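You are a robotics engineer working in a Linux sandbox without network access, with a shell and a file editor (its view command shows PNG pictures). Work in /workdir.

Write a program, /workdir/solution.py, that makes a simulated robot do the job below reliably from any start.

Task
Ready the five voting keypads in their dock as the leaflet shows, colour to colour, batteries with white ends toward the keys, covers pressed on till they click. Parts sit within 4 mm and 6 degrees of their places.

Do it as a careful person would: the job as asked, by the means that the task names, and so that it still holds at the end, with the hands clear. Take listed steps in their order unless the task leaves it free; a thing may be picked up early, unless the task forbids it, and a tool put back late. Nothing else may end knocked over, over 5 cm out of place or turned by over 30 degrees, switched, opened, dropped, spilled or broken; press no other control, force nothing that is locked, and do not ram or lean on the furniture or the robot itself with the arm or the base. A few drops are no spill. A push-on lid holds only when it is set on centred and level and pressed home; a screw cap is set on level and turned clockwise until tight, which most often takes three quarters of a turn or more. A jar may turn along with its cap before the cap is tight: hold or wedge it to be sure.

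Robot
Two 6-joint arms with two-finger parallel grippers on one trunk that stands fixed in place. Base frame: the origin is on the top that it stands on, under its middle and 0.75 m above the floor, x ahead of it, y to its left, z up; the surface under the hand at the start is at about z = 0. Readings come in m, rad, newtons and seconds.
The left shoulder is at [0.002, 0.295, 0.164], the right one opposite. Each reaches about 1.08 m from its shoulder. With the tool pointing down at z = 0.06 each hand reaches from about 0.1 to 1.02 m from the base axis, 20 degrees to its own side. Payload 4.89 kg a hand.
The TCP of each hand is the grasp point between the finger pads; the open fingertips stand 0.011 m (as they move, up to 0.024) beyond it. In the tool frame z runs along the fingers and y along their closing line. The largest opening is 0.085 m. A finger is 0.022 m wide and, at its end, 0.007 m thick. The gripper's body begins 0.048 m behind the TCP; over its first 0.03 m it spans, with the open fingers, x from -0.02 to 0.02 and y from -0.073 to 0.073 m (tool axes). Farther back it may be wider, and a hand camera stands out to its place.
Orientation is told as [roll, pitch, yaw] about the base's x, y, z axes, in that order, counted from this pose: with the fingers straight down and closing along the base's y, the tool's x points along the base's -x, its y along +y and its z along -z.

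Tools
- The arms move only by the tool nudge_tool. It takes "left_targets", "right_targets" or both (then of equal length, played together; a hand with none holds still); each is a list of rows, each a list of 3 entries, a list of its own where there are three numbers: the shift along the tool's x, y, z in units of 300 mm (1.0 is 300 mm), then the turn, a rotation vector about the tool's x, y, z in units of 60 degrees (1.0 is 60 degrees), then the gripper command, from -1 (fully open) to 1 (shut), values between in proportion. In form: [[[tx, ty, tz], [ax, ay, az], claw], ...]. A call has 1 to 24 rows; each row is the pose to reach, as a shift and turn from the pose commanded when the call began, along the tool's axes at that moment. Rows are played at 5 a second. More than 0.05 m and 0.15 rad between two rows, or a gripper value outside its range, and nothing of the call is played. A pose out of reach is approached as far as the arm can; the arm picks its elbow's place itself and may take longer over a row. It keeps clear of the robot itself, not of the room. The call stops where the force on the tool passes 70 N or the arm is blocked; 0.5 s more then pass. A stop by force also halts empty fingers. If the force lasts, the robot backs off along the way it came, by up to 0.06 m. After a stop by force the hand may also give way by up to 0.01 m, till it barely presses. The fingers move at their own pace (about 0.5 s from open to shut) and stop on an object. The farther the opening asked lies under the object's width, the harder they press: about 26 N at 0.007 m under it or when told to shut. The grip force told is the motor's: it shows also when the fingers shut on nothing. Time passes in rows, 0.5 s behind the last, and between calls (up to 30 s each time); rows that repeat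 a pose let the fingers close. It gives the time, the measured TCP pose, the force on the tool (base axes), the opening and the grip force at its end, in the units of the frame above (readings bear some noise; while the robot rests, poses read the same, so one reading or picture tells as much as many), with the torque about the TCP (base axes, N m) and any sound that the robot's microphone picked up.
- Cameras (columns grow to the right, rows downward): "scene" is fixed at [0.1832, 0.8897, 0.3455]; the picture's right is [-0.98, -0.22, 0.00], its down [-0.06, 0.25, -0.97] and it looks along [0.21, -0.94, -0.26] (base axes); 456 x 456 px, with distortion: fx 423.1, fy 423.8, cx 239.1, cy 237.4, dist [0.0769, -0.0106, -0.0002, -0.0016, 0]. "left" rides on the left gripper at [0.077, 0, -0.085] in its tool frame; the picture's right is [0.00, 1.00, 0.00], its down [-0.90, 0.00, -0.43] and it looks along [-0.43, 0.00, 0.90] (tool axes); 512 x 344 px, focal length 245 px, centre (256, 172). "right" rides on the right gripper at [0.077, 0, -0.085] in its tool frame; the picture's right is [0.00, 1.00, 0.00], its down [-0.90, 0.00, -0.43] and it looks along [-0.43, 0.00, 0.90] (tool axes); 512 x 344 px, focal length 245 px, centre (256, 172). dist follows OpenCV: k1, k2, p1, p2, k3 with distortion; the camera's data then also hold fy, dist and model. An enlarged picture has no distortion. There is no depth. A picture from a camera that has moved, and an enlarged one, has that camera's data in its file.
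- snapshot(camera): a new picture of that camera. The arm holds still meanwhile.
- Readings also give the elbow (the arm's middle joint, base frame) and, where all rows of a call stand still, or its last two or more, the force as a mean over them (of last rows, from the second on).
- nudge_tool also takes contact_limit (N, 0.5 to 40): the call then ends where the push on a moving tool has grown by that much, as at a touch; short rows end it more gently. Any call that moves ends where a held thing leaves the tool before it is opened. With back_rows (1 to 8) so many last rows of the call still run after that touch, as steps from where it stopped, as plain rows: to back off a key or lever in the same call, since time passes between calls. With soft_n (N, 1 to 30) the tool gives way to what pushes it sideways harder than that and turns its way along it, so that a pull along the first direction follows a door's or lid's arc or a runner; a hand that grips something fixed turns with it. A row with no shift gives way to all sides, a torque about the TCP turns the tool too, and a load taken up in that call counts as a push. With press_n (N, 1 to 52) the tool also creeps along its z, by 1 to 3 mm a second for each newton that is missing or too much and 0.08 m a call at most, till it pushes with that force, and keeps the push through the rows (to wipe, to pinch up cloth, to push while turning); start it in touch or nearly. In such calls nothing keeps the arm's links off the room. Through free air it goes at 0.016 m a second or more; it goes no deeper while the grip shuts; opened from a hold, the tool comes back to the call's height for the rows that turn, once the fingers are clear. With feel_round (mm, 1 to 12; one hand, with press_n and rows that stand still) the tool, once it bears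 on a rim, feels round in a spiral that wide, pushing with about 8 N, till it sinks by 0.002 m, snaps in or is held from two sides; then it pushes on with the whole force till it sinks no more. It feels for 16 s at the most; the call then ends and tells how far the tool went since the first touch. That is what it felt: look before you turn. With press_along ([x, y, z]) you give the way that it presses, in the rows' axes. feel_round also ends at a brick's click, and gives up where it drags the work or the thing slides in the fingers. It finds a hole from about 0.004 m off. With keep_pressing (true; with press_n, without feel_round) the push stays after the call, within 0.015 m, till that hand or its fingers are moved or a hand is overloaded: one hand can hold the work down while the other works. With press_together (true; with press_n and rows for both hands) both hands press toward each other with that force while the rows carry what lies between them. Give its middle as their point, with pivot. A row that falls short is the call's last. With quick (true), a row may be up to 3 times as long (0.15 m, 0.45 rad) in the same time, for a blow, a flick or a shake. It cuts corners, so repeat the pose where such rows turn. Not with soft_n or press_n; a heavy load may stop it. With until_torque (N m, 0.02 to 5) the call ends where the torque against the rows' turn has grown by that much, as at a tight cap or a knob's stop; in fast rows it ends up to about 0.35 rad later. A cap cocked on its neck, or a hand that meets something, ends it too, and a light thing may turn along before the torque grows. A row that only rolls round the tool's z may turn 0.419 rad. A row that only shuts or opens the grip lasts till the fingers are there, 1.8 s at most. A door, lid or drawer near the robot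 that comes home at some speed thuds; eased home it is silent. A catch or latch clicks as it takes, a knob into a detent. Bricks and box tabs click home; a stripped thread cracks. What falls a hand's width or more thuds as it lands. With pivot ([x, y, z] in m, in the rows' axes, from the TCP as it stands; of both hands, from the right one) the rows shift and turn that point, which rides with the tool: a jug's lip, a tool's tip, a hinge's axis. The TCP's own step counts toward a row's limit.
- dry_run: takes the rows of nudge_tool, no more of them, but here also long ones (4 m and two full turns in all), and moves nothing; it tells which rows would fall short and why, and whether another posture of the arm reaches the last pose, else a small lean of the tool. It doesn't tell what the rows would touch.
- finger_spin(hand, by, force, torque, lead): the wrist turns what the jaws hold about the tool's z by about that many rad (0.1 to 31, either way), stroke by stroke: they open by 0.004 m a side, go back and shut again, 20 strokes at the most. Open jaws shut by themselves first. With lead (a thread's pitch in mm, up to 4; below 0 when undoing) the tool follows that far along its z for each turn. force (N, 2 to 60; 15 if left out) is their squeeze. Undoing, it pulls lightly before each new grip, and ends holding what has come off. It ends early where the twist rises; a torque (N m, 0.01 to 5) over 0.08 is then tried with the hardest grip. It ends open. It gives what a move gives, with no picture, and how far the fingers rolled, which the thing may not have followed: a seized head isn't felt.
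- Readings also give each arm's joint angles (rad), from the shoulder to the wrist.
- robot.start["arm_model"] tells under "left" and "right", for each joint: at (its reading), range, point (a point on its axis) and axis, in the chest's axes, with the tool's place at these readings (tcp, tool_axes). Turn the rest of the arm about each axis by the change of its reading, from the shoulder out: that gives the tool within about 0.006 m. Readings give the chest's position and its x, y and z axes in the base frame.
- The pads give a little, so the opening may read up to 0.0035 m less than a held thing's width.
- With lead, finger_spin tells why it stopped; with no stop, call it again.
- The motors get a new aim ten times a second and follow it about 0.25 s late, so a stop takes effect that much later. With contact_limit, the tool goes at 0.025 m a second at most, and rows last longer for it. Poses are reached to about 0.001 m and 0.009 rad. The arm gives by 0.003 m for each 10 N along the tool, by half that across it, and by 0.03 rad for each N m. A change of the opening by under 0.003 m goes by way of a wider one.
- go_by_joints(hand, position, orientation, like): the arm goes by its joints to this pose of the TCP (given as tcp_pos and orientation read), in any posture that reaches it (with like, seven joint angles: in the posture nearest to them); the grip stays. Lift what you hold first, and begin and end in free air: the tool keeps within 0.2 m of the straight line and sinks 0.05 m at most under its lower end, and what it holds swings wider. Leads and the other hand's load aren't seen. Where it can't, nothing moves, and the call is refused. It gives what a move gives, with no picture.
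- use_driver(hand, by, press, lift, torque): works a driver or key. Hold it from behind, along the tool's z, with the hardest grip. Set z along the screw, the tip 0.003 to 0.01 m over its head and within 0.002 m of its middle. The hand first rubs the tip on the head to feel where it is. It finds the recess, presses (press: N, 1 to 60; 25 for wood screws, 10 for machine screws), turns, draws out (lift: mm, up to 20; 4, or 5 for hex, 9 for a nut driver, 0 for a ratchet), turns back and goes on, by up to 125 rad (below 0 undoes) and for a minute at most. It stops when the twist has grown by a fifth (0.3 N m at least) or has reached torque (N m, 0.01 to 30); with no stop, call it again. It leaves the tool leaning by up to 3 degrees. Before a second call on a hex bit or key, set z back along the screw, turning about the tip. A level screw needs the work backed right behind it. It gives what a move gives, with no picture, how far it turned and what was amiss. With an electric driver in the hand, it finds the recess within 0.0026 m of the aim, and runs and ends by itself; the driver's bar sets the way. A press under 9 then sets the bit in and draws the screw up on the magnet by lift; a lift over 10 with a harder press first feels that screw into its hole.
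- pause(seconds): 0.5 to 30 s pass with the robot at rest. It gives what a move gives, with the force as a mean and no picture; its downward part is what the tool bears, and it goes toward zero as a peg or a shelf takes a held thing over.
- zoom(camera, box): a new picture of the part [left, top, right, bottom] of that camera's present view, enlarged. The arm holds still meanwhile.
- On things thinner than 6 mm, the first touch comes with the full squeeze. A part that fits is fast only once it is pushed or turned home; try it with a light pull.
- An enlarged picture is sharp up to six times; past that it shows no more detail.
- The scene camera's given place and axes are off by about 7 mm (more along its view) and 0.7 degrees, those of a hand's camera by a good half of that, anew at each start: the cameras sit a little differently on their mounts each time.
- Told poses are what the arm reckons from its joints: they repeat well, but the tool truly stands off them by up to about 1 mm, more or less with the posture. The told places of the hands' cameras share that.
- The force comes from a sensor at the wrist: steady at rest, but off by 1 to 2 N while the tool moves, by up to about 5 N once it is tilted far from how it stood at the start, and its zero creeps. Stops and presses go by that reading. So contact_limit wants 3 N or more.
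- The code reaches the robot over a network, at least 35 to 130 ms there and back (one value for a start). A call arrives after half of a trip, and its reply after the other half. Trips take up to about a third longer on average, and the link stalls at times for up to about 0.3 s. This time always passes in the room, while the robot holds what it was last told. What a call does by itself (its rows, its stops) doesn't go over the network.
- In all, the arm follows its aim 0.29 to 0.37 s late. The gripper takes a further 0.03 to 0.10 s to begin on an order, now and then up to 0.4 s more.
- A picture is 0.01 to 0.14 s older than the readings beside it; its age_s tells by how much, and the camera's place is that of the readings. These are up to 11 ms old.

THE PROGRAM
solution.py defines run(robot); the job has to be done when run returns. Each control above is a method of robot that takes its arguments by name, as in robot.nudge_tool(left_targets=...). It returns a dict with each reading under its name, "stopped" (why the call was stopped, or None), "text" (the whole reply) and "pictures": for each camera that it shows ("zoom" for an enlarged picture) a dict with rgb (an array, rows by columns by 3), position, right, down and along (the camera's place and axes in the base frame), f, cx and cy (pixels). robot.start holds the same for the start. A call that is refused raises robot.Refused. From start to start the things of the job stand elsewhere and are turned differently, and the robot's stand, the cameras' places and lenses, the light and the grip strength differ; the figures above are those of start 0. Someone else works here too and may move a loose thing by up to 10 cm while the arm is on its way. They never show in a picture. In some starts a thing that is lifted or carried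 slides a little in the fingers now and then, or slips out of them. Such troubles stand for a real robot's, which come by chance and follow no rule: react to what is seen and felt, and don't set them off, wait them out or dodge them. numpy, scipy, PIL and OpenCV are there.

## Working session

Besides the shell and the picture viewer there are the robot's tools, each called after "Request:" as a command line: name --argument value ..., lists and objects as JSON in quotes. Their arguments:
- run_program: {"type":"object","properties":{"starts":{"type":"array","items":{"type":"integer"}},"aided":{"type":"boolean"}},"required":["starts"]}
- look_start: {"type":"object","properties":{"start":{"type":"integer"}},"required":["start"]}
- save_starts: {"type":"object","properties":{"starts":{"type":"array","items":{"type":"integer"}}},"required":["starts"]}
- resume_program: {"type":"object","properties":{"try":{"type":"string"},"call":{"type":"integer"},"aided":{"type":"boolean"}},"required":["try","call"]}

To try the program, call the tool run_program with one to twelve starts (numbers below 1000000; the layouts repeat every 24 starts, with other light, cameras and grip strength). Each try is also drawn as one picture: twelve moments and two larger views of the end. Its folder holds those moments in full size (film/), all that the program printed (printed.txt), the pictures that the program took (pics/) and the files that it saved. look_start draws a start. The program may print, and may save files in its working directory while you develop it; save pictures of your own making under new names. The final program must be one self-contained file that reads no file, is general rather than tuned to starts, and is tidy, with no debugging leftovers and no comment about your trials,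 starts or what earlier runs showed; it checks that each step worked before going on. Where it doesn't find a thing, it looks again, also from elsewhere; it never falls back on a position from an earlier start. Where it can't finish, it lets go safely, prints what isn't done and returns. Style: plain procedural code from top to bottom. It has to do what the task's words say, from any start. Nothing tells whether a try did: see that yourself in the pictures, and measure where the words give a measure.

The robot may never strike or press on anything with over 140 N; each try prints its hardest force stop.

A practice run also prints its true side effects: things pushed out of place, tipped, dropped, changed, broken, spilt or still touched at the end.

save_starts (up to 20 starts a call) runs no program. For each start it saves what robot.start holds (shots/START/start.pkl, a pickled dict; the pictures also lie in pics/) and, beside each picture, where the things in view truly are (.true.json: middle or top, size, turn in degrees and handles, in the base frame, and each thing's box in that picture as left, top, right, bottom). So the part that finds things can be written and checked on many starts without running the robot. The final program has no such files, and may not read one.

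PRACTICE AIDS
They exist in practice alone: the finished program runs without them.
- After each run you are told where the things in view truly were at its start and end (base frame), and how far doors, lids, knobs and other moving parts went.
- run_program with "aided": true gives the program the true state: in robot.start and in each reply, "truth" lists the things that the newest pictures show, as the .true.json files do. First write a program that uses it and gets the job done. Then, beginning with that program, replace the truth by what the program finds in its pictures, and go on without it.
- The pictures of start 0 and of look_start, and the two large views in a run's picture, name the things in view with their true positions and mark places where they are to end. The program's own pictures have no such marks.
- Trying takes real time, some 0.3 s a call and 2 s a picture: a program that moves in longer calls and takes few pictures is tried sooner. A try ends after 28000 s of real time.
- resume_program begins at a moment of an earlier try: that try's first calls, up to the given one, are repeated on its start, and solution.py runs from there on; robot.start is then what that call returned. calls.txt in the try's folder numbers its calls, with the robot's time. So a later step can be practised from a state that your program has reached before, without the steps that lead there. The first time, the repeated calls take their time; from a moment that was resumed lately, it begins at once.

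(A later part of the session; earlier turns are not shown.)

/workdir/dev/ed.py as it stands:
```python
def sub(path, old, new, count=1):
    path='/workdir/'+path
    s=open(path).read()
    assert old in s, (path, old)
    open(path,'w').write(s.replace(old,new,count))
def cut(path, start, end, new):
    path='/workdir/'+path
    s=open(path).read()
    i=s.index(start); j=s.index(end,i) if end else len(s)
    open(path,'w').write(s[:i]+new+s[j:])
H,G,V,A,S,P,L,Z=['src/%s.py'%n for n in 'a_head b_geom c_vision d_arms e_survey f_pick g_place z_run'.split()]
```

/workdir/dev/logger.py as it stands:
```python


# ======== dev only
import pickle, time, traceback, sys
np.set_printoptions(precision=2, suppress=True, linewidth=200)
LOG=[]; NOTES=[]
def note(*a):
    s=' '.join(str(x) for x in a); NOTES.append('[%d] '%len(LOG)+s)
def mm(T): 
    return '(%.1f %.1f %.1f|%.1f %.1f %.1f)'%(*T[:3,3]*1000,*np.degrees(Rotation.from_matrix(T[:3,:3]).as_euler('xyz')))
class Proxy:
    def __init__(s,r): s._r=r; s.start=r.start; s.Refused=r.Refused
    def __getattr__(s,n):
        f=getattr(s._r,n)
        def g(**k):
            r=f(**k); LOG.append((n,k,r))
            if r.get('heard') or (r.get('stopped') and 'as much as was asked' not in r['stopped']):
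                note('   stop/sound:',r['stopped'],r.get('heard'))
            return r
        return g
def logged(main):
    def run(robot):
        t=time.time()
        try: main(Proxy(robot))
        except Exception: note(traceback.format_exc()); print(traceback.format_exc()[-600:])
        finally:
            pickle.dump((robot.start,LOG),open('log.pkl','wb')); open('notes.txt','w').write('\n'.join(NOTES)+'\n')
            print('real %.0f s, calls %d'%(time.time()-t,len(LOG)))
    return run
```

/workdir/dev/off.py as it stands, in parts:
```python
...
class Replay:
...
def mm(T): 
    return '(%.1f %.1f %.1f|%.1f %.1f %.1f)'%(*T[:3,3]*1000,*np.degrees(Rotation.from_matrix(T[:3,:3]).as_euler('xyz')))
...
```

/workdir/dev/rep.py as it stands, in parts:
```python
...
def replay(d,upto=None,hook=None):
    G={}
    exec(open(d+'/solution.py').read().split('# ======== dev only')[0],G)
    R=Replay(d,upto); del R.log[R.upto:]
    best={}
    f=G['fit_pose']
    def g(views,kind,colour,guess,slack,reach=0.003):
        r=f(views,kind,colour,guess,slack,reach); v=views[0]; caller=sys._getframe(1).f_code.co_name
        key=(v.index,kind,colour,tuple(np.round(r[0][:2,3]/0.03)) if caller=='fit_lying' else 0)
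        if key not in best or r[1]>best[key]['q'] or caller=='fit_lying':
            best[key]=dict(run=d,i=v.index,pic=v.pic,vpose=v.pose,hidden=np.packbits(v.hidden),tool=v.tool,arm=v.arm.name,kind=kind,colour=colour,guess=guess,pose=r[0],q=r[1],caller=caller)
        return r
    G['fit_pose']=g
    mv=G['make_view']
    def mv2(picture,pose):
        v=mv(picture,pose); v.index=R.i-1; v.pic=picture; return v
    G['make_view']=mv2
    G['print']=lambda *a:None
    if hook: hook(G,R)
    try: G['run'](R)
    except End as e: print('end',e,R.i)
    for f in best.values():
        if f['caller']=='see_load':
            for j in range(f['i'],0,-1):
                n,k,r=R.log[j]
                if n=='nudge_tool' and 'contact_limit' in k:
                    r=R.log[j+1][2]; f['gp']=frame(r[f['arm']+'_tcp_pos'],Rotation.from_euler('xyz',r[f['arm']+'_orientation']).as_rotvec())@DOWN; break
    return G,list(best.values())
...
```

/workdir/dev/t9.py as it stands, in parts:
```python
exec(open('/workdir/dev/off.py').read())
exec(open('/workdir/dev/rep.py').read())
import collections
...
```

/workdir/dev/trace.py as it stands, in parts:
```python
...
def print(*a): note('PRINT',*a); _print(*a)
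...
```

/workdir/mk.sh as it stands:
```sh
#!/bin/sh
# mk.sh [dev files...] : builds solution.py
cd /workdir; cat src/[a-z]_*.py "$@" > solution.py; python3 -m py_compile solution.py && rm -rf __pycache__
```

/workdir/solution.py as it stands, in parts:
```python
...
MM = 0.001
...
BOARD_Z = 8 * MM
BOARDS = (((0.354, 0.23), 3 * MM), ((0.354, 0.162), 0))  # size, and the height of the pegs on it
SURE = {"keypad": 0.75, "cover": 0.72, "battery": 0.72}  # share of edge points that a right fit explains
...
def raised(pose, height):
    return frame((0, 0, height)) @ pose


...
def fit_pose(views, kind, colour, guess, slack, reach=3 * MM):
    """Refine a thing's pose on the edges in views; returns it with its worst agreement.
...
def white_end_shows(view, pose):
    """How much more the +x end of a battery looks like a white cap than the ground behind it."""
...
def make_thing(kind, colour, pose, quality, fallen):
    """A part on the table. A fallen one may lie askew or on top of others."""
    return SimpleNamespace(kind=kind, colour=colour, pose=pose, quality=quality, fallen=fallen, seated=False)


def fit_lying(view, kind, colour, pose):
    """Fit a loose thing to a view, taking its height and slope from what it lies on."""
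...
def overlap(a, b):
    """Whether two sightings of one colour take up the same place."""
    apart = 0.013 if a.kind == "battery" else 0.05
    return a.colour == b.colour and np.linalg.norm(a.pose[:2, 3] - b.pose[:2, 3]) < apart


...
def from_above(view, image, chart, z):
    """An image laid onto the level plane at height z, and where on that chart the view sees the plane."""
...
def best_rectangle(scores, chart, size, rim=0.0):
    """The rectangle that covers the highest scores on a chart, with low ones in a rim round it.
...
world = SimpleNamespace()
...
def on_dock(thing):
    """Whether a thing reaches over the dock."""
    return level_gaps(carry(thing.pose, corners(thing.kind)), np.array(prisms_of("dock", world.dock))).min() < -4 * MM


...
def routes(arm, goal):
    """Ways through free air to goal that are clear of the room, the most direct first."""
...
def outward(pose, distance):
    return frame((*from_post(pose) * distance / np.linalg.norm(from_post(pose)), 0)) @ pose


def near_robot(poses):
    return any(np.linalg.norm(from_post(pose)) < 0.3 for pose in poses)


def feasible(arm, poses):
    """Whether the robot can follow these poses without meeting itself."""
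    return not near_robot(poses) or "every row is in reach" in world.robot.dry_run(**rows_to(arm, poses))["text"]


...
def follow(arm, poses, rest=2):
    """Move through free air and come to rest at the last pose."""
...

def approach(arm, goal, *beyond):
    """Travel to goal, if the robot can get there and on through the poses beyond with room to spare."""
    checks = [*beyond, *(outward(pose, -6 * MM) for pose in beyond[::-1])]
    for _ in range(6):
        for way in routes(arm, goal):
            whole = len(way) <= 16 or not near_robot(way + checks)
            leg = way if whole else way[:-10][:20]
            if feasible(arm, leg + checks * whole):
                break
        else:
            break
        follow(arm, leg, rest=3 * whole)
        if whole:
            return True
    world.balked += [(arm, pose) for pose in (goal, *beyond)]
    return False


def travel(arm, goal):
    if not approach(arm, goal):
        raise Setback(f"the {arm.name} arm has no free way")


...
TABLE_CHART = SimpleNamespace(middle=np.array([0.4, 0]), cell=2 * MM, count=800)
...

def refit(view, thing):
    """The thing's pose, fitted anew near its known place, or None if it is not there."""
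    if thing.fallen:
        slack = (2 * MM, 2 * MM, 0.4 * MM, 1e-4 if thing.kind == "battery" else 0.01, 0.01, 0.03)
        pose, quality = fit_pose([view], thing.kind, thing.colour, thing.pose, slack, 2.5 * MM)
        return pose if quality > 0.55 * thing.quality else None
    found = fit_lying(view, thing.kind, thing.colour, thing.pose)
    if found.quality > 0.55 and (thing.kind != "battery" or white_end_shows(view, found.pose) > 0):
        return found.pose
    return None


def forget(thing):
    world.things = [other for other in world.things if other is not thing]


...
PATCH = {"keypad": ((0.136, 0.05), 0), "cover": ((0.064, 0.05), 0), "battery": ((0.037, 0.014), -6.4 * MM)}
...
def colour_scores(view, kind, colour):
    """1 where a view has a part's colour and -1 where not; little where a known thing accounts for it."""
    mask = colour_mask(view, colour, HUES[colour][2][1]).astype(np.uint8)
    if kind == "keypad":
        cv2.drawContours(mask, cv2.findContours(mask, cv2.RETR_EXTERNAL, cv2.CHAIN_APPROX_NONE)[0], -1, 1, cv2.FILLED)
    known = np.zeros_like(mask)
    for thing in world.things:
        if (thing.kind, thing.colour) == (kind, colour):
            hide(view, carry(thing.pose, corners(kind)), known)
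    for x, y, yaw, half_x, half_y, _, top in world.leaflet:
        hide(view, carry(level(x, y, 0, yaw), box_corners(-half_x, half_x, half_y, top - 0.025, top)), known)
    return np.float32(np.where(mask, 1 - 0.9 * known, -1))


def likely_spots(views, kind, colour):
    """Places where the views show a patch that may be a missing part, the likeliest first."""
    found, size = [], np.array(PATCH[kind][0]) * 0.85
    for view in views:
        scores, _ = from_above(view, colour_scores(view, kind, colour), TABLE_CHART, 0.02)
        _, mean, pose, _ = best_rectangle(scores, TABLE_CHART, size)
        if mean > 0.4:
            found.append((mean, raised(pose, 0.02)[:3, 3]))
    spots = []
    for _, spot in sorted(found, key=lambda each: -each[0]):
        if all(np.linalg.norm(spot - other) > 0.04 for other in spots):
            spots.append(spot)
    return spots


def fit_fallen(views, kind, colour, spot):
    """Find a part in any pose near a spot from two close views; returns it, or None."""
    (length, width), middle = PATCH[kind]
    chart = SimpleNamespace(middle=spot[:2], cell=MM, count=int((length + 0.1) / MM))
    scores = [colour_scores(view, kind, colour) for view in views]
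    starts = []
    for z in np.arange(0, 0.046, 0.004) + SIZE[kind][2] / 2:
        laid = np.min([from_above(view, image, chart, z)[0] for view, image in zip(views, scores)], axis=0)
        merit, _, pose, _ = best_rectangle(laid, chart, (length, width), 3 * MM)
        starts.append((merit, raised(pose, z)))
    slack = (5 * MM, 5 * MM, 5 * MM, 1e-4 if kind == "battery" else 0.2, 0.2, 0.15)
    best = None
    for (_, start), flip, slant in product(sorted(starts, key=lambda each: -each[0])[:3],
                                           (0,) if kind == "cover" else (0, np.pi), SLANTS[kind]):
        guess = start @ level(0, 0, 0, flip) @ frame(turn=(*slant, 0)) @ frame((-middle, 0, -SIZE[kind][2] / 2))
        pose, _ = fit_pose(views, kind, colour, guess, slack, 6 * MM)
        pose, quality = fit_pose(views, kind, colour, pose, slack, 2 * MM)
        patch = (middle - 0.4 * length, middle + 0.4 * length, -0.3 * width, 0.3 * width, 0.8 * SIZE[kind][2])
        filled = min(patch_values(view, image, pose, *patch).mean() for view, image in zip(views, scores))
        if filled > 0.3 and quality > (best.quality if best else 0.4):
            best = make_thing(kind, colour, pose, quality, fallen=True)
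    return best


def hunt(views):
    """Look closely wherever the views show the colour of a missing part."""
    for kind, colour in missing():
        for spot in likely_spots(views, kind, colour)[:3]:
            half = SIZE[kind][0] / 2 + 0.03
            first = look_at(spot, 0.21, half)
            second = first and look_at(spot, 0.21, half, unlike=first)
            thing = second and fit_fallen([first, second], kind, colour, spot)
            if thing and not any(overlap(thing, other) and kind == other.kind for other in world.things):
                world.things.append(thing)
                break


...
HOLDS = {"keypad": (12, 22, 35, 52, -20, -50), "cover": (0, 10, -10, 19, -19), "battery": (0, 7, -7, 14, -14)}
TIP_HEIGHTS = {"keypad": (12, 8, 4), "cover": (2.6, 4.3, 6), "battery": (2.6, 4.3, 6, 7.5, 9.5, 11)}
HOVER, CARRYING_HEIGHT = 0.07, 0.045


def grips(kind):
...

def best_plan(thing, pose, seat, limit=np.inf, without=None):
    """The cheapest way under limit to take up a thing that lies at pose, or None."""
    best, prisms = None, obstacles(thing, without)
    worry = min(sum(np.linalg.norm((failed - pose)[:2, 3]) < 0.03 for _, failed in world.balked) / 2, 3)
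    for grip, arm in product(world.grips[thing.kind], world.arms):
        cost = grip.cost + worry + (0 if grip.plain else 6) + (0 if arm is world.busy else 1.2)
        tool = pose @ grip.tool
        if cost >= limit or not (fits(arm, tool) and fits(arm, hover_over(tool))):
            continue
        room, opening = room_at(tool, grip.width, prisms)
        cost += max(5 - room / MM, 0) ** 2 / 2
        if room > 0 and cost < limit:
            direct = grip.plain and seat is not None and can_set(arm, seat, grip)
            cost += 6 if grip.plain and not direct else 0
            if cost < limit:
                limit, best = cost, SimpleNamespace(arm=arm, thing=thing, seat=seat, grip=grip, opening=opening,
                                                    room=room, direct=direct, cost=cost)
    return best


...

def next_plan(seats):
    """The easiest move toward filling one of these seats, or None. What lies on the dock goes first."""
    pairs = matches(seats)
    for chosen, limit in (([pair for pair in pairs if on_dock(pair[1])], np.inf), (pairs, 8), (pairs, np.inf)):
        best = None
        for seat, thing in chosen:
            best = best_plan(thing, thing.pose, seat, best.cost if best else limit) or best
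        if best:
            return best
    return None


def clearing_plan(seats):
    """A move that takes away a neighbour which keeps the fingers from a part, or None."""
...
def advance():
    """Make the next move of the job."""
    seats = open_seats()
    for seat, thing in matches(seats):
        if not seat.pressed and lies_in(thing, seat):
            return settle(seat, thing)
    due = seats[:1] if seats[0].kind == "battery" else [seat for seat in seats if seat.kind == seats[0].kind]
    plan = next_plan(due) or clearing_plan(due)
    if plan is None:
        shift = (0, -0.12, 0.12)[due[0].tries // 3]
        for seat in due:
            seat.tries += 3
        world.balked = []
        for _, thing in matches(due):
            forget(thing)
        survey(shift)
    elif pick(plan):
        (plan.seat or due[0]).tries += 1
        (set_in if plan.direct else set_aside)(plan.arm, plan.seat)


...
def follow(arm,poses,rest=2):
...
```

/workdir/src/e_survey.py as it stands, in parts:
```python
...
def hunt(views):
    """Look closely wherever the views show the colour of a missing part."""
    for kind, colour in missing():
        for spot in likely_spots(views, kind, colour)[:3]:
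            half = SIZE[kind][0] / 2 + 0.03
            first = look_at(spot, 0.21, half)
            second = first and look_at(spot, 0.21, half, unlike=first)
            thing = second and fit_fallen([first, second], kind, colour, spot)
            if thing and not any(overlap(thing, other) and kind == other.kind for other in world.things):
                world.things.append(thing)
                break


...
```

```bash
cd /workdir && grep -E "^\[(2[0-9][0-9]|30[0-9])\]" runs/017_start81/notes.txt | cut -c1-200 | head -70
```

```text
[202]    felt [ 0.29 -0.55 -0.45] [ 0.  -0.2  0.3] tipz 3.8  
[204]   picked True [ 0.32  0.72  0.05 -0.01  1.48 -2.75] q 1.00/2 w 14.4
[205] FORCED DROP battery at (431.7 93.2 56.1|0.2 0.1 79.3) None
[206] PRINT Setback: the battery slipped out.
[209] REVIEW missing [('battery', 'teal'), ('battery', 'teal'), ('battery', 'teal')] dock (329.2 61.0 -0.7|-0.1 0.3 -2.5)
[209]  SPOTS battery teal [[464.75  98.23  20.  ]]
[213]  FALLEN battery teal ('(466.0 130.4 -0.1|-0.0 0.3 -117.5)', '0.84') q 0.84/60
[213]  SPOTS battery teal [[464.75  98.23  20.  ]]
[217]  FALLEN battery teal ('(472.8 103.1 -0.7|-0.0 1.6 32.0)', '1.00') q 1.00/60
[217]  SPOTS battery teal [[442.62  73.49  20.  ]]
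[221]  FALLEN battery teal ('(451.2 75.1 0.1|-0.0 0.4 16.3)', '0.94') q 0.94/60
[221] PICK battery -> ('yellow', 1) right cost 0.0 room 7.0 direct  (448.4 -69.1 -0.0|0.0 0.3 101.2) grip (0.0 0.0 26.8|180.0 0.0 180.0) t=380
[225]    felt [-0.65  0.5  -0.3 ] [-0.5 -0.1  0.2] tipz 3.6  
[228] PRINT Setback: the battery was not gripped.
[230] REVIEW missing [('battery', 'teal')] dock (329.2 61.0 -0.7|-0.1 0.3 -2.5)
[230]  SPOTS battery teal [[493.64   7.03  20.  ]]
[234]  FALLEN battery teal ('(496.3 1.7 0.2|0.1 1.1 -80.4)', '1.00') q 1.00/60
[234] PICK battery -> ('yellow', 1) right cost 0.0 room 7.0 direct  (647.7 -158.6 -0.0|0.0 0.0 8.1) grip (0.0 0.0 26.8|180.0 0.0 180.0) t=402
[239]    felt [ 0.04  0.11 -1.04] [-0.8 -0.6  0.1] tipz 4.4  
[241]   picked True [-0.01 -0.08  0.06  0.    1.09 -2.26] q 1.00/2 w 14.4
[243]   inhand [  0.14  -0.23  -0.33   0.   -16.07   4.98] q 0.96/1
[244]   keypad [-0.02 -0.57  0.98  1.58 -1.51  1.54] q 0.98/1
[247]    felt [-0.74  0.56 -0.5 ] [-0.3 -0.1 -0.4] tipz 29.6  
[252]    felt [ 0.66  0.07 -7.1 ] [-0.5  0.   0. ] tipz 32.3 touch 
[253]    stop/sound: None snap
[253]    press 14 [-0.13  0.92  6.4 ] [-1.3  0.1 13.6] tipz 25.9 snap
[254] PICK battery -> ('green', 1) right cost 0.0 room 7.0 direct fallen (496.3 1.7 0.2|0.1 1.1 -80.4) grip (0.0 0.0 26.8|180.0 0.0 180.0) t=432
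[258]    felt [-0.93 -0.39  1.  ] [-0.5  0.  -0.1] tipz 2.4  
[260]   picked True [-0.53 -0.01 -0.07 -0.    1.28  0.8 ] q 0.79/1 w 14.0
[262]   inhand [ 0.41 -0.26 -0.47  0.    8.8   5.2 ] q 0.58/51
[263]   keypad [-0.35 -0.6   0.76  1.45 -1.88  2.06] q 0.93/1
[265]    felt [ 0.09  0.15 -0.43] [-0.7 -0.4  0.8] tipz 29.4 touch 
[269]    felt [ -0.05   0.67 -10.1 ] [0.  0.  0.4] tipz 35.3 touch 
[270]    press 14 [-0.2   0.21  0.4 ] [-2.5 -0.4 14.4] tipz 34.9 
[271] PRINT Setback: the battery did not click in.
[274] REVIEW missing [('battery', 'teal')] dock (329.2 61.0 -0.7|-0.1 0.3 -2.5)
[274]  SPOTS battery teal [[299.21  69.82  20.  ]]
[278]  FALLEN battery teal ('(288.9 71.8 22.1|0.1 -21.3 176.6)', '0.75') q 0.75/60
[278] PICK battery -> ('green', 1) right cost 8.4 room 7.0 FETCH fallen (288.9 71.8 22.1|0.1 -21.3 176.6) grip (16.8 0.0 28.5|180.0 -11.5 180.0) t=466
[282]   picked False [-0.11 -0.1  -0.65  0.    3.89 -4.18] q 0.85/1 
[282] PICK battery -> ('green', 1) right cost 8.5 room 7.0 FETCH fallen (288.8 71.9 21.5|0.2 -21.1 176.4) grip (9.8 0.0 31.9|180.0 -11.5 180.0) t=476
[285]   picked False [  0.69  -0.14  -0.53  -0.   -14.95  -2.49] q 0.65/1 
[285] PICK battery -> ('green', 1) right cost 8.7 room 7.0 FETCH fallen (287.9 72.1 21.2|0.3 -22.0 176.2) grip (16.8 0.0 30.2|180.0 -11.5 180.0) t=478
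[290]    felt [ 0.52  0.67 -0.43] [-0.6  0.9  0.5] tipz 31.8  
[293]   picked True [-0.44  0.2  -0.44 -0.    2.63  1.93] q 0.81/1 w 14.4
[293] ASIDE
[297]    felt [ 1.45 -0.58 -4.88] [-0.2 -0.4  1. ] tipz 5.6 touch 
[300]   aside at [200.  80.   0.]
[300] PICK battery -> ('green', 1) right cost 0.0 room 7.0 direct  (200.0 80.0 0.0|0.0 0.0 176.3) grip (0.0 0.0 26.8|180.0 0.0 180.0) t=494
[305]    felt [ 0.02 -0.14  0.16] [-0.1 -0.5  0.9] tipz 3.2  
[308]   picked True [-1.22 -0.54  0.06 -0.01  3.03  5.22] q 1.00/2 w 14.0
```

```bash
cd /workdir && cat show.py; grep -E "^\[(30[0-9]|31[0-9]|32[0-9]|33[0-9]|34[0-9])\]" runs/017_start81/notes.txt | cut -c1-200 | sed -n 3,30p; python3 show.py runs/017_start81 3 0.9 229:280
```

```text
# show.py RUN_DIR cols scale call-indices|a:b
exec(open('/workdir/dev/off.py').read())
P=pics(sys.argv[1]); want=[]
for a in sys.argv[4:]:
    want+=list(range(*map(int,a.split(':')))) if ':' in a else [int(a)]
sheet([label(np.clip(p['rgb']*(125/p['rgb'].mean()),0,255).astype(np.uint8),i) for i,p in P if i in want or not want],int(sys.argv[2]),sc=float(sys.argv[3]))
[305]    felt [ 0.02 -0.14  0.16] [-0.1 -0.5  0.9] tipz 3.2  
[308]   picked True [-1.22 -0.54  0.06 -0.01  3.03  5.22] q 1.00/2 w 14.0
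[311] FORCED DROP battery at (358.9 59.4 61.6|0.0 0.2 -2.4) None
[312] PRINT Setback: the battery slipped out.
[315] REVIEW missing [('battery', 'teal')] dock (329.2 61.0 -0.7|-0.1 0.3 -2.5)
[315]  SPOTS battery teal [[352.37  99.79  20.  ]]
[319]  FALLEN battery teal ('(358.6 100.8 18.0|-0.0 0.2 -2.3)', '0.71') q 0.71/60
[319] PICK battery -> ('green', 1) right cost 18.1 room 0.5 FETCH fallen (358.6 100.8 18.0|-0.0 0.2 -2.3) grip (0.0 -5.0 23.6|180.0 0.0 -90.0) t=518
[324]    felt [-0.34 -0.27 -0.44] [-0.3 -0.1  0.5] tipz 22.7  
[326]   picked True [ 0.01 -0.4   0.22 -0.    3.2   1.22] q 1.00/1 w 50.3
[326] ASIDE
[329]    felt [-0.19 -0.22 -6.13] [0.2 0.  0.8] tipz 3.5 touch 
[331]   aside at [450.   5.   0.]
[331] PICK battery -> ('green', 1) right cost 0.0 room 7.0 direct  (450.0 5.0 0.0|0.0 0.0 57.8) grip (0.0 0.0 26.8|180.0 0.0 180.0) t=542
[335]    felt [0.15 0.04 0.38] [-0.1  0.   0.1] tipz 3.0  
[337]   picked True [-0.55  3.81  0.08 -0.    2.04  0.22] q 1.00/2 w 14.4
[339]   inhand [-0.1  -0.24 -0.02  0.   -3.53  6.28] q 1.00/1
[340]   keypad [-0.47 -0.11  0.01  0.23  0.02 -2.21] q 0.97/1
[342]    felt [-0.2   0.2  -0.02] [-0.4 -0.2 -0.3] tipz 29.0  
[346]    felt [ 0.09  0.48 -6.7 ] [-0.4 -0.2  0.1] tipz 31.9 touch 
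[347]    stop/sound: None snap
[347]    press 14 [-0.27  0.61  6.  ] [-2.5 -0.7 12.8] tipz 25.9 snap
[348] PICK battery -> ('blue', 1) right cost 0.3 room 7.0 direct  (381.6 -252.1 8.0|0.0 -0.8 -46.7) grip (0.0 0.0 28.5|180.0 0.0 180.0) t=567
```

View /workdir/tmp/a.png

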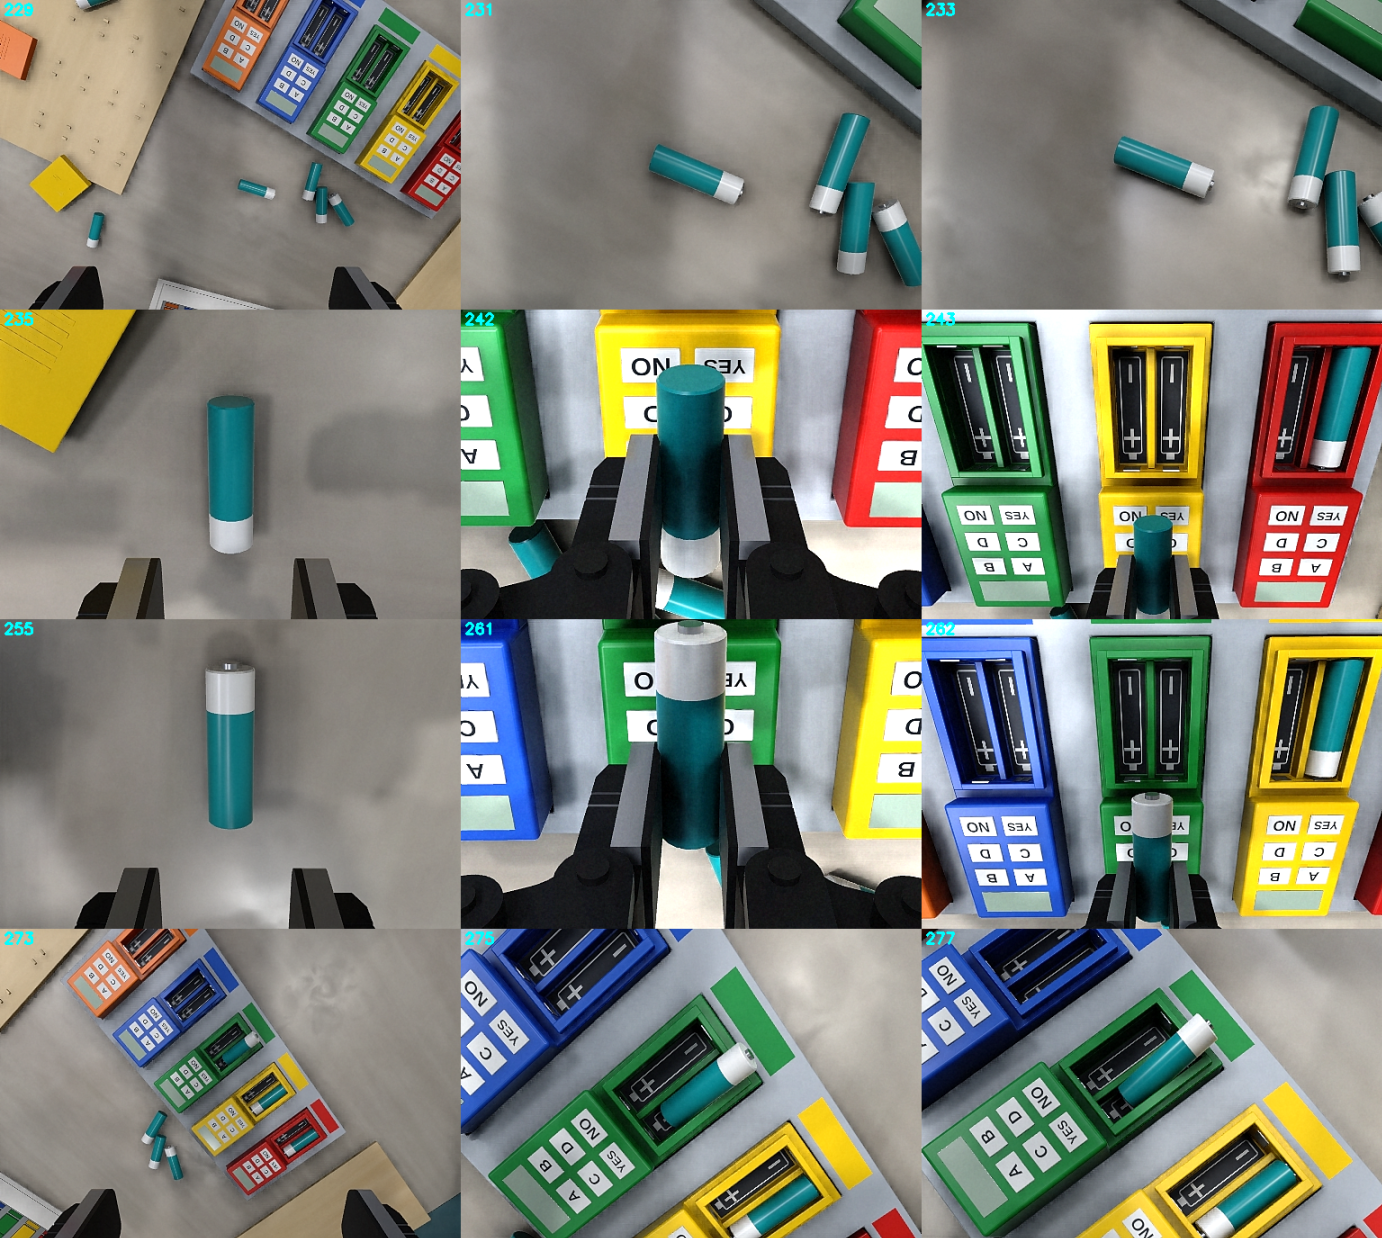

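```bash
cd /workdir && cat > tmp/e1.py <<'EOF'
exec(open('/workdir/dev/ed.py').read())
sub(H,'((0.354, 0.23), 3 * MM)','((0.354, 0.23), 2.2 * MM)')
sub(P,'"cover": (2.6, 4.3, 6)','"cover": (2.4, 4.2)')
# approach: give up at once where only the poses beyond fail
cut(A,'def approach(','def travel(','''def next_leg(arm, goal, checks):
    """The first stretch of a way to goal that the robot can follow, and whether it is the whole way."""
    for way in routes(arm, goal):
        whole = len(way) <= 16 or not near_robot(way + checks)
        leg = way if whole else way[:-10][:20]
        if feasible(arm, leg + checks * whole):
            return leg, whole
        if whole and checks and feasible(arm, leg):
            break
    return None, False


def approach(arm, goal, *beyond):
    """Travel to goal, if the robot can get there and on through the poses beyond with room to spare."""
    checks = [*beyond, *(outward(pose, -6 * MM) for pose in beyond[::-1])]
    for _ in range(6):
        leg, whole = next_leg(arm, goal, checks)
        if leg is None:
            break
        follow(arm, leg, rest=3 * whole)
        if whole:
            return True
    world.balked += [(arm, pose) for pose in (goal, *beyond)]
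    return False


''')
# squeezing in as the last resort
sub(P,'''        cost += max(5 - room / MM, 0) ** 2 / 2
        if room > 0 and cost < limit:''','''        cost += max(5 - room / MM, 0) ** 2 / 2 + (0 if room > 0 else TIGHT)
        if room > -2 * MM and cost < limit:''')
sub(P,'def best_plan(thing, pose, seat, limit=np.inf, without=None):','def best_plan(thing, pose, seat, limit=TIGHT, without=None):')
sub(P,'HOVER, CARRYING_HEIGHT = 0.07, 0.045\n','HOVER, CARRYING_HEIGHT = 0.07, 0.045\nTIGHT = 100  # the added cost of a grip for which the fingers have to brush past a neighbour\n')
sub(Z,'def next_plan(seats):','def next_plan(seats, most):')
sub(Z,'(([pair for pair in pairs if on_dock(pair[1])], np.inf), (pairs, 8), (pairs, np.inf))','(([pair for pair in pairs if on_dock(pair[1])], most), (pairs, 8), (pairs, most))')
sub(Z,'plan = next_plan(due) or clearing_plan(due)','plan = next_plan(due, TIGHT) or clearing_plan(due) or next_plan(due, np.inf)')
# white end of fallen batteries
cut(S,'def refit(','def forget(','''def refit(view, thing):
    """The thing's pose, fitted anew near its known place, or None if it is not there."""
    if thing.fallen:
        slack = (2 * MM, 2 * MM, 0.4 * MM, 1e-4 if thing.kind == "battery" else 0.01, 0.01, 0.03)
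        pose, quality = fit_pose([view], thing.kind, thing.colour, thing.pose, slack, 2.5 * MM)
    else:
        found = fit_lying(view, thing.kind, thing.colour, thing.pose)
        pose, quality = found.pose, found.quality
    if quality < 0.55 * (thing.quality if thing.fallen else 1):
        return None
    return pose if thing.kind != "battery" or white_end_shows(view, pose) > -0.15 * thing.fallen else None


''')
sub(S,'np.where(mask, 1 - 0.9 * known, -1)','np.where(mask, 1 - 0.7 * known, -1)')
cut(S,'def likely_spots(','def fit_fallen(','''def likely_spots(views, kind, colour):
    """Places where the views show a patch that may be a missing part, the likeliest first."""
    found, size = [], np.array(PATCH[kind][0]) * 0.85
    for view in views:
        scores, _ = from_above(view, colour_scores(view, kind, colour), TABLE_CHART, 0.02)
        for _ in range(3):
            merit, mean, pose, outline = best_rectangle(scores, TABLE_CHART, size, 4 * MM)
            if mean < 0.3:
                break
            found.append((merit, raised(pose, 0.02)[:3, 3]))
            cv2.circle(scores, outline.mean(axis=0).astype(int).tolist(), 25, -1, cv2.FILLED)
    spots = []
    for _, spot in sorted(found, key=lambda each: -each[0]):
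        if all(np.linalg.norm(spot - other) > 0.04 for other in spots):
            spots.append(spot)
    return spots


''')
sub(S,'''        if filled > 0.3 and quality > (best.quality if best else 0.4):
            best = make_thing(kind, colour, pose, quality, fallen=True)
''','''        thing = make_thing(kind, colour, pose, quality, fallen=True)
        if (filled > 0.2 and quality > (best.quality if best else 0.4)
                and not any(kind == other.kind and overlap(thing, other) for other in world.things)
                and (kind != "battery" or sum(white_end_shows(view, pose) for view in views) > 0)):
            best = thing
''')
sub(S,'''            if thing and not any(overlap(thing, other) and kind == other.kind for other in world.things):
''','''            if thing:
''')
sub(V,'''    apart = 0.013 if a.kind == "battery" else 0.05
    return a.colour == b.colour and np.linalg.norm(a.pose[:2, 3] - b.pose[:2, 3]) < apart''','''    apart = 0.0115 if a.kind == "battery" else 0.05
    return a.colour == b.colour and np.linalg.norm(a.pose[:3, 3] - b.pose[:3, 3]) < apart''')
EOF
cp -r src src_v2 && python3 tmp/e1.py && ./mk.sh dev/logger.py dev/trace.py && python3 -c "import ast;ast.parse(open('solution.py').read())" && grep -E "SPOTS|FALLEN|FORCED|SURVEY" runs/017_start86/notes.txt | cut -c1-170 | head -60
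```

```text
[57]  SPOTS cover green [[ 371.52 -475.47   20.  ]]
[61]  FALLEN cover green ('(372.3 -481.8 -0.4|0.0 0.8 74.7)', '1.00') q 1.00/30
[83] FORCED DROP green keypad at (263.3 66.2 62.2|-0.1 0.2 -120.8) None
[89]  SPOTS keypad green [[260.46  58.75  20.  ]]
[93]  FALLEN keypad green ('(262.8 65.5 13.2|-0.2 -4.5 -120.2)', '0.98') q 0.98/60
[103] FORCED DROP green keypad at (262.9 65.5 60.3|-0.1 0.2 -120.8) None
[109]  SPOTS keypad green [[265.91  69.44  20.  ]]
[113]  FALLEN keypad green ('(263.1 66.3 13.1|-0.0 -4.4 -120.8)', '1.00') q 1.00/60
[200] FORCED DROP battery at (461.9 -59.1 56.4|0.1 0.0 -44.5) None
[204]  SPOTS battery teal [[465.94 -61.63  20.  ]]
[208]  FALLEN battery teal ('(471.3 -65.4 -0.0|-0.3 -1.1 -34.4)', '0.98') q 1.00/60
[219] FORCED DROP battery at (384.9 -19.6 59.1|-0.1 0.2 -121.0) None
[224]  SPOTS battery teal [[387.44  -7.76  20.  ]]
[228]  FALLEN battery teal ('(382.6 -15.0 34.2|-0.0 -1.5 -125.2)', '0.98') q 0.98/60
[293] FORCED DROP battery at (317.7 105.0 58.2|-0.1 0.1 -151.2) None
[297]  SPOTS battery teal [[348.81  78.57  20.  ]]
[301]  FALLEN battery teal ('(344.3 73.2 21.7|0.6 -17.0 -124.1)', '0.77') q 0.77/60
[310]  SPOTS battery teal [[348.98  80.54  20.  ]]
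[314]  FALLEN battery teal ('(344.9 74.1 17.0|-0.1 -4.1 -122.4)', '0.83') q 0.83/60
[354] FORCED DROP battery at (286.1 59.2 57.4|-0.1 0.1 -158.7) None
[360]  SPOTS battery teal [[277.34 109.93  20.  ]]
[364]  FALLEN battery teal ('(269.4 104.9 26.7|0.3 -10.4 -160.0)', '0.77') q 0.77/60
[415] FORCED DROP battery at (334.3 96.6 57.0|-0.2 0.1 -125.7) None
[419]  SPOTS battery teal [[187.22 473.81  20.  ]]
[433]  FALLEN battery teal None q 0.08/60
[436]  SPOTS battery teal []
[487] SURVEY 0
[506]  SPOTS battery teal [[238.69 566.98  20.  ]
[518]  FALLEN battery teal None q 0.16/60
[522]  FALLEN battery teal None q 0.02/60
[527]  FALLEN battery teal ('(328.6 66.7 30.1|-1.3 -11.1 -129.4)', '0.83') q 0.85/60
[560] FORCED DROP orange cover at (161.9 105.2 62.5|0.1 0.2 -97.8) None
[566]  SPOTS cover orange [[174.11  92.94  20.  ]]
[572]  FALLEN cover orange ('(170.6 97.7 34.3|-0.8 0.9 -91.4)', '0.84') q 0.86/30
[582] FORCED DROP orange cover at (129.7 129.7 63.9|-0.0 0.2 -120.8) None
[588]  SPOTS cover orange [[138.51 117.61  20.  ]]
[594]  FALLEN cover orange ('(139.2 122.3 34.9|0.2 -0.8 66.2)', '0.85') q 0.88/30
[608] FORCED DROP orange cover at (130.9 130.9 63.7|0.0 0.2 -114.0) None
[614]  SPOTS cover orange [[130.44 126.8   20.  ]]
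[620]  FALLEN cover orange ('(131.3 130.5 34.2|0.3 -1.2 75.5)', '0.70') q 0.70/30
```

```bash
cd /workdir && cat > tmp/t1.py <<'EOF'
exec(open('/workdir/dev/off.py').read()); exec(open('/workdir/dev/rep.py').read())
def hook(G,R):
    global world
    world=G['world']
    ls,ff,rf=G['likely_spots'],G['fit_fallen'],G['refit']
    def ls2(views,kind,colour):
        r=ls(views,kind,colour); t=time.time(); n=likely_spots(views,kind,colour)
        print(R.i,'SPOTS',kind,colour,(np.array(r)[:,:2]*1000).round().tolist() if r else [],'NEW',(np.array(n)[:,:2]*1000).round().tolist() if n else [],'%.1fs'%(time.time()-t),flush=True); return r
    def ff2(views,kind,colour,spot):
        r=ff(views,kind,colour,spot)
        if kind=='battery':
            n=fit_fallen(views,kind,colour,spot)
            print(R.i,'  FALLEN',r and (mm(r.pose),round(r.quality,2)),'NEW',n and (mm(n.pose),round(n.quality,2),[round(white_end_shows(v,n.pose),2) for v in views]),flush=True)
        return r
    def rf2(view,thing):
        r=rf(view,thing)
        if thing.fallen and thing.kind=='battery' and r is not None: print(R.i,'    refit white %.2f'%white_end_shows(view,r))
        return r
    G['likely_spots'],G['fit_fallen'],G['refit']=ls2,ff2,rf2
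replay(sys.argv[1],int(sys.argv[2]),hook)
EOF
(OMP_NUM_THREADS=1 timeout 560 python3 tmp/t1.py runs/017_start86 540 > tmp/o86.txt 2>&1 &) ; OMP_NUM_THREADS=1 timeout 560 python3 tmp/t1.py runs/017_start81 345 > tmp/o81.txt 2>&1; sleep 45; cut -c1-190 tmp/o86.txt; echo; cut -c1-190 tmp/o81.txt
```

```text
57 SPOTS cover green [[372.0, -475.0]] NEW [[371.0, -468.0]] 1.9s
end diverged at 83: nudge_tool vs dry_run 84

67 SPOTS keypad red [[382.0, 245.0]] NEW [[392.0, 236.0]] 0.3s
81 SPOTS keypad red [[351.0, 211.0]] NEW [[343.0, 217.0]] 0.3s
174 SPOTS battery teal [[439.0, 88.0]] NEW [[438.0, 87.0], [304.0, 502.0], [529.0, 43.0]] 0.4s
178   FALLEN ('(447.7 87.7 -0.1|0.0 -0.3 16.5)', np.float64(0.96)) NEW ('(447.7 87.7 -0.1|0.0 -0.3 16.5)', np.float64(0.96), [np.float32(1.71), np.float32(1.9)])
209 SPOTS battery teal [[465.0, 98.0]] NEW [[446.0, 75.0], [468.0, 135.0]] 0.4s
213   FALLEN ('(466.0 130.4 -0.1|-0.0 0.3 -117.5)', np.float64(0.84)) NEW ('(466.0 130.4 -0.1|-0.0 0.3 -117.5)', np.float64(0.84), [np.float32(1.78), np.float64(1.57)])
213 SPOTS battery teal [[465.0, 98.0]] NEW [[446.0, 75.0]] 0.2s
217   FALLEN ('(472.8 103.1 -0.7|-0.0 1.6 32.0)', np.float64(1.0)) NEW ('(472.8 103.1 -0.7|-0.0 1.6 32.0)', np.float64(1.0), [np.float32(1.08), np.float32(2.4)])
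217 SPOTS battery teal [[443.0, 73.0]] NEW [[446.0, 75.0]] 0.3s
221   FALLEN ('(451.2 75.1 0.1|-0.0 0.4 16.3)', np.float64(0.94)) NEW ('(451.2 75.1 0.1|-0.0 0.4 16.3)', np.float64(0.94), [np.float32(1.72), np.float32(2.34)])
230     refit white 1.46
230     refit white 0.81
230     refit white 1.96
230 SPOTS battery teal [[494.0, 7.0]] NEW [[495.0, 3.0]] 0.2s
234   FALLEN ('(496.3 1.7 0.2|0.1 1.1 -80.4)', np.float64(1.0)) NEW ('(494.1 14.1 0.3|-0.0 0.1 99.8)', np.float64(1.0), [np.float32(1.78), np.float32(2.31)])
256     refit white -1.16
274     refit white 1.52
274     refit white 1.52
274     refit white 1.96
274 SPOTS battery teal [[299.0, 70.0]] NEW [[303.0, 70.0], [297.0, 145.0], [299.0, 221.0]] 0.4s
278   FALLEN ('(288.9 71.8 22.1|0.1 -21.3 176.6)', np.float64(0.75)) NEW ('(288.9 71.8 22.1|0.1 -21.3 176.6)', np.float64(0.75), [np.float32(2.7), np.float32(3.5)])
282     refit white 3.76
285     refit white 3.88
288     refit white 3.70
315     refit white 0.93
315     refit white 0.95
315     refit white 1.70
315 SPOTS battery teal [[352.0, 100.0]] NEW [[355.0, 99.0], [301.0, 145.0]] 0.4s
319   FALLEN ('(358.6 100.8 18.0|-0.0 0.2 -2.3)', np.float64(0.71)) NEW ('(358.6 100.8 18.0|-0.0 0.2 -2.3)', np.float64(0.71), [np.float32(1.17), np.float32(1.1)])
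321     refit white 2.57
end  345
```

```bash
cd /workdir && python3 - <<'EOF'
s=open('dev/rep.py').read()
s=s.replace("""    R=Replay(d,upto)""","""    src=open(d+'/solution.py').read()
    if '# forced drops' in src:
        G.update(note=lambda *a:None,mm=mm); exec(src[src.index('# forced drops'):src.index('_print=print')],G)
    R=Replay(d,upto)""")
open('dev/rep.py','w').write(s)
EOF
OMP_NUM_THREADS=1 timeout 560 python3 tmp/t1.py runs/017_start86 540 > tmp/o86.txt 2>&1;  cut -c1-190 tmp/o86.txt | sed 's/np.float[36][24]//g'
```

```text
57 SPOTS cover green [[372.0, -475.0]] NEW [[371.0, -468.0]] 1.3s
89 SPOTS keypad green [[260.0, 59.0]] NEW [[261.0, 54.0]] 0.3s
109 SPOTS keypad green [[266.0, 69.0]] NEW [[273.0, 74.0]] 0.3s
204 SPOTS battery teal [[466.0, -62.0]] NEW [[465.0, -61.0]] 0.2s
208   FALLEN ('(471.3 -65.4 -0.0|-0.3 -1.1 -34.4)', (0.98)) NEW ('(471.3 -65.4 -0.0|-0.3 -1.1 -34.4)', (0.98), [(1.17), (1.48)])
224     refit white 1.77
224 SPOTS battery teal [[387.0, -8.0]] NEW [[385.0, -10.0]] 0.3s
228   FALLEN ('(382.6 -15.0 34.2|-0.0 -1.5 -125.2)', (0.98)) NEW ('(382.6 -15.0 34.2|-0.0 -1.5 -125.2)', (0.98), [(2.46), (2.92)])
231     refit white 2.99
297     refit white 2.69
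297 SPOTS battery teal [[349.0, 79.0]] NEW [[350.0, 81.0]] 0.3s
301   FALLEN ('(344.3 73.2 21.7|0.6 -17.0 -124.1)', (0.77)) NEW ('(344.3 73.2 21.7|0.6 -17.0 -124.1)', (0.77), [(3.09), (4.28)])
303     refit white 2.82
310     refit white 1.52
310 SPOTS battery teal [[349.0, 81.0]] NEW [[348.0, 79.0]] 0.3s
314   FALLEN ('(344.9 74.1 17.0|-0.1 -4.1 -122.4)', (0.83)) NEW ('(344.9 74.1 17.0|-0.1 -4.1 -122.4)', (0.83), [(2.99), (4.12)])
323     refit white 1.09
360 SPOTS battery teal [[277.0, 110.0]] NEW [[274.0, 111.0]] 0.3s
364   FALLEN ('(269.4 104.9 26.7|0.3 -10.4 -160.0)', (0.77)) NEW ('(269.4 104.9 26.7|0.3 -10.4 -160.0)', (0.77), [(4.13), (5.49)])
367     refit white 5.11
419 SPOTS battery teal [[187.0, 474.0]] NEW [[186.0, 475.0], [332.0, 70.0]] 0.4s
433   FALLEN None NEW None
436 SPOTS battery teal [] NEW [[334.0, 72.0]] 0.3s
506 SPOTS battery teal [[239.0, 567.0], [668.0, 658.0], [336.0, 87.0]] NEW [[336.0, 87.0], [704.0, 696.0], [631.0, 711.0], [147.0, 682.0], [667.0, 641.0], [297.0, 513.0], [245.0, 601.0]] 1.9
518   FALLEN None NEW None
522   FALLEN None NEW None
527   FALLEN ('(328.6 66.7 30.1|-1.3 -11.1 -129.4)', (0.83)) NEW ('(328.6 66.7 30.1|-1.3 -11.1 -129.4)', (0.83), [(3.11), (2.97)])
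529     refit white 4.91
end  540
```

```bash
cd /workdir && sed -i 's/for spot in likely_spots(views, kind, colour)\[:3\]:/for spot in likely_spots(views, kind, colour)[:4]:/' src/e_survey.py && ./mk.sh dev/logger.py dev/trace.py
```

```text
(no output)
```

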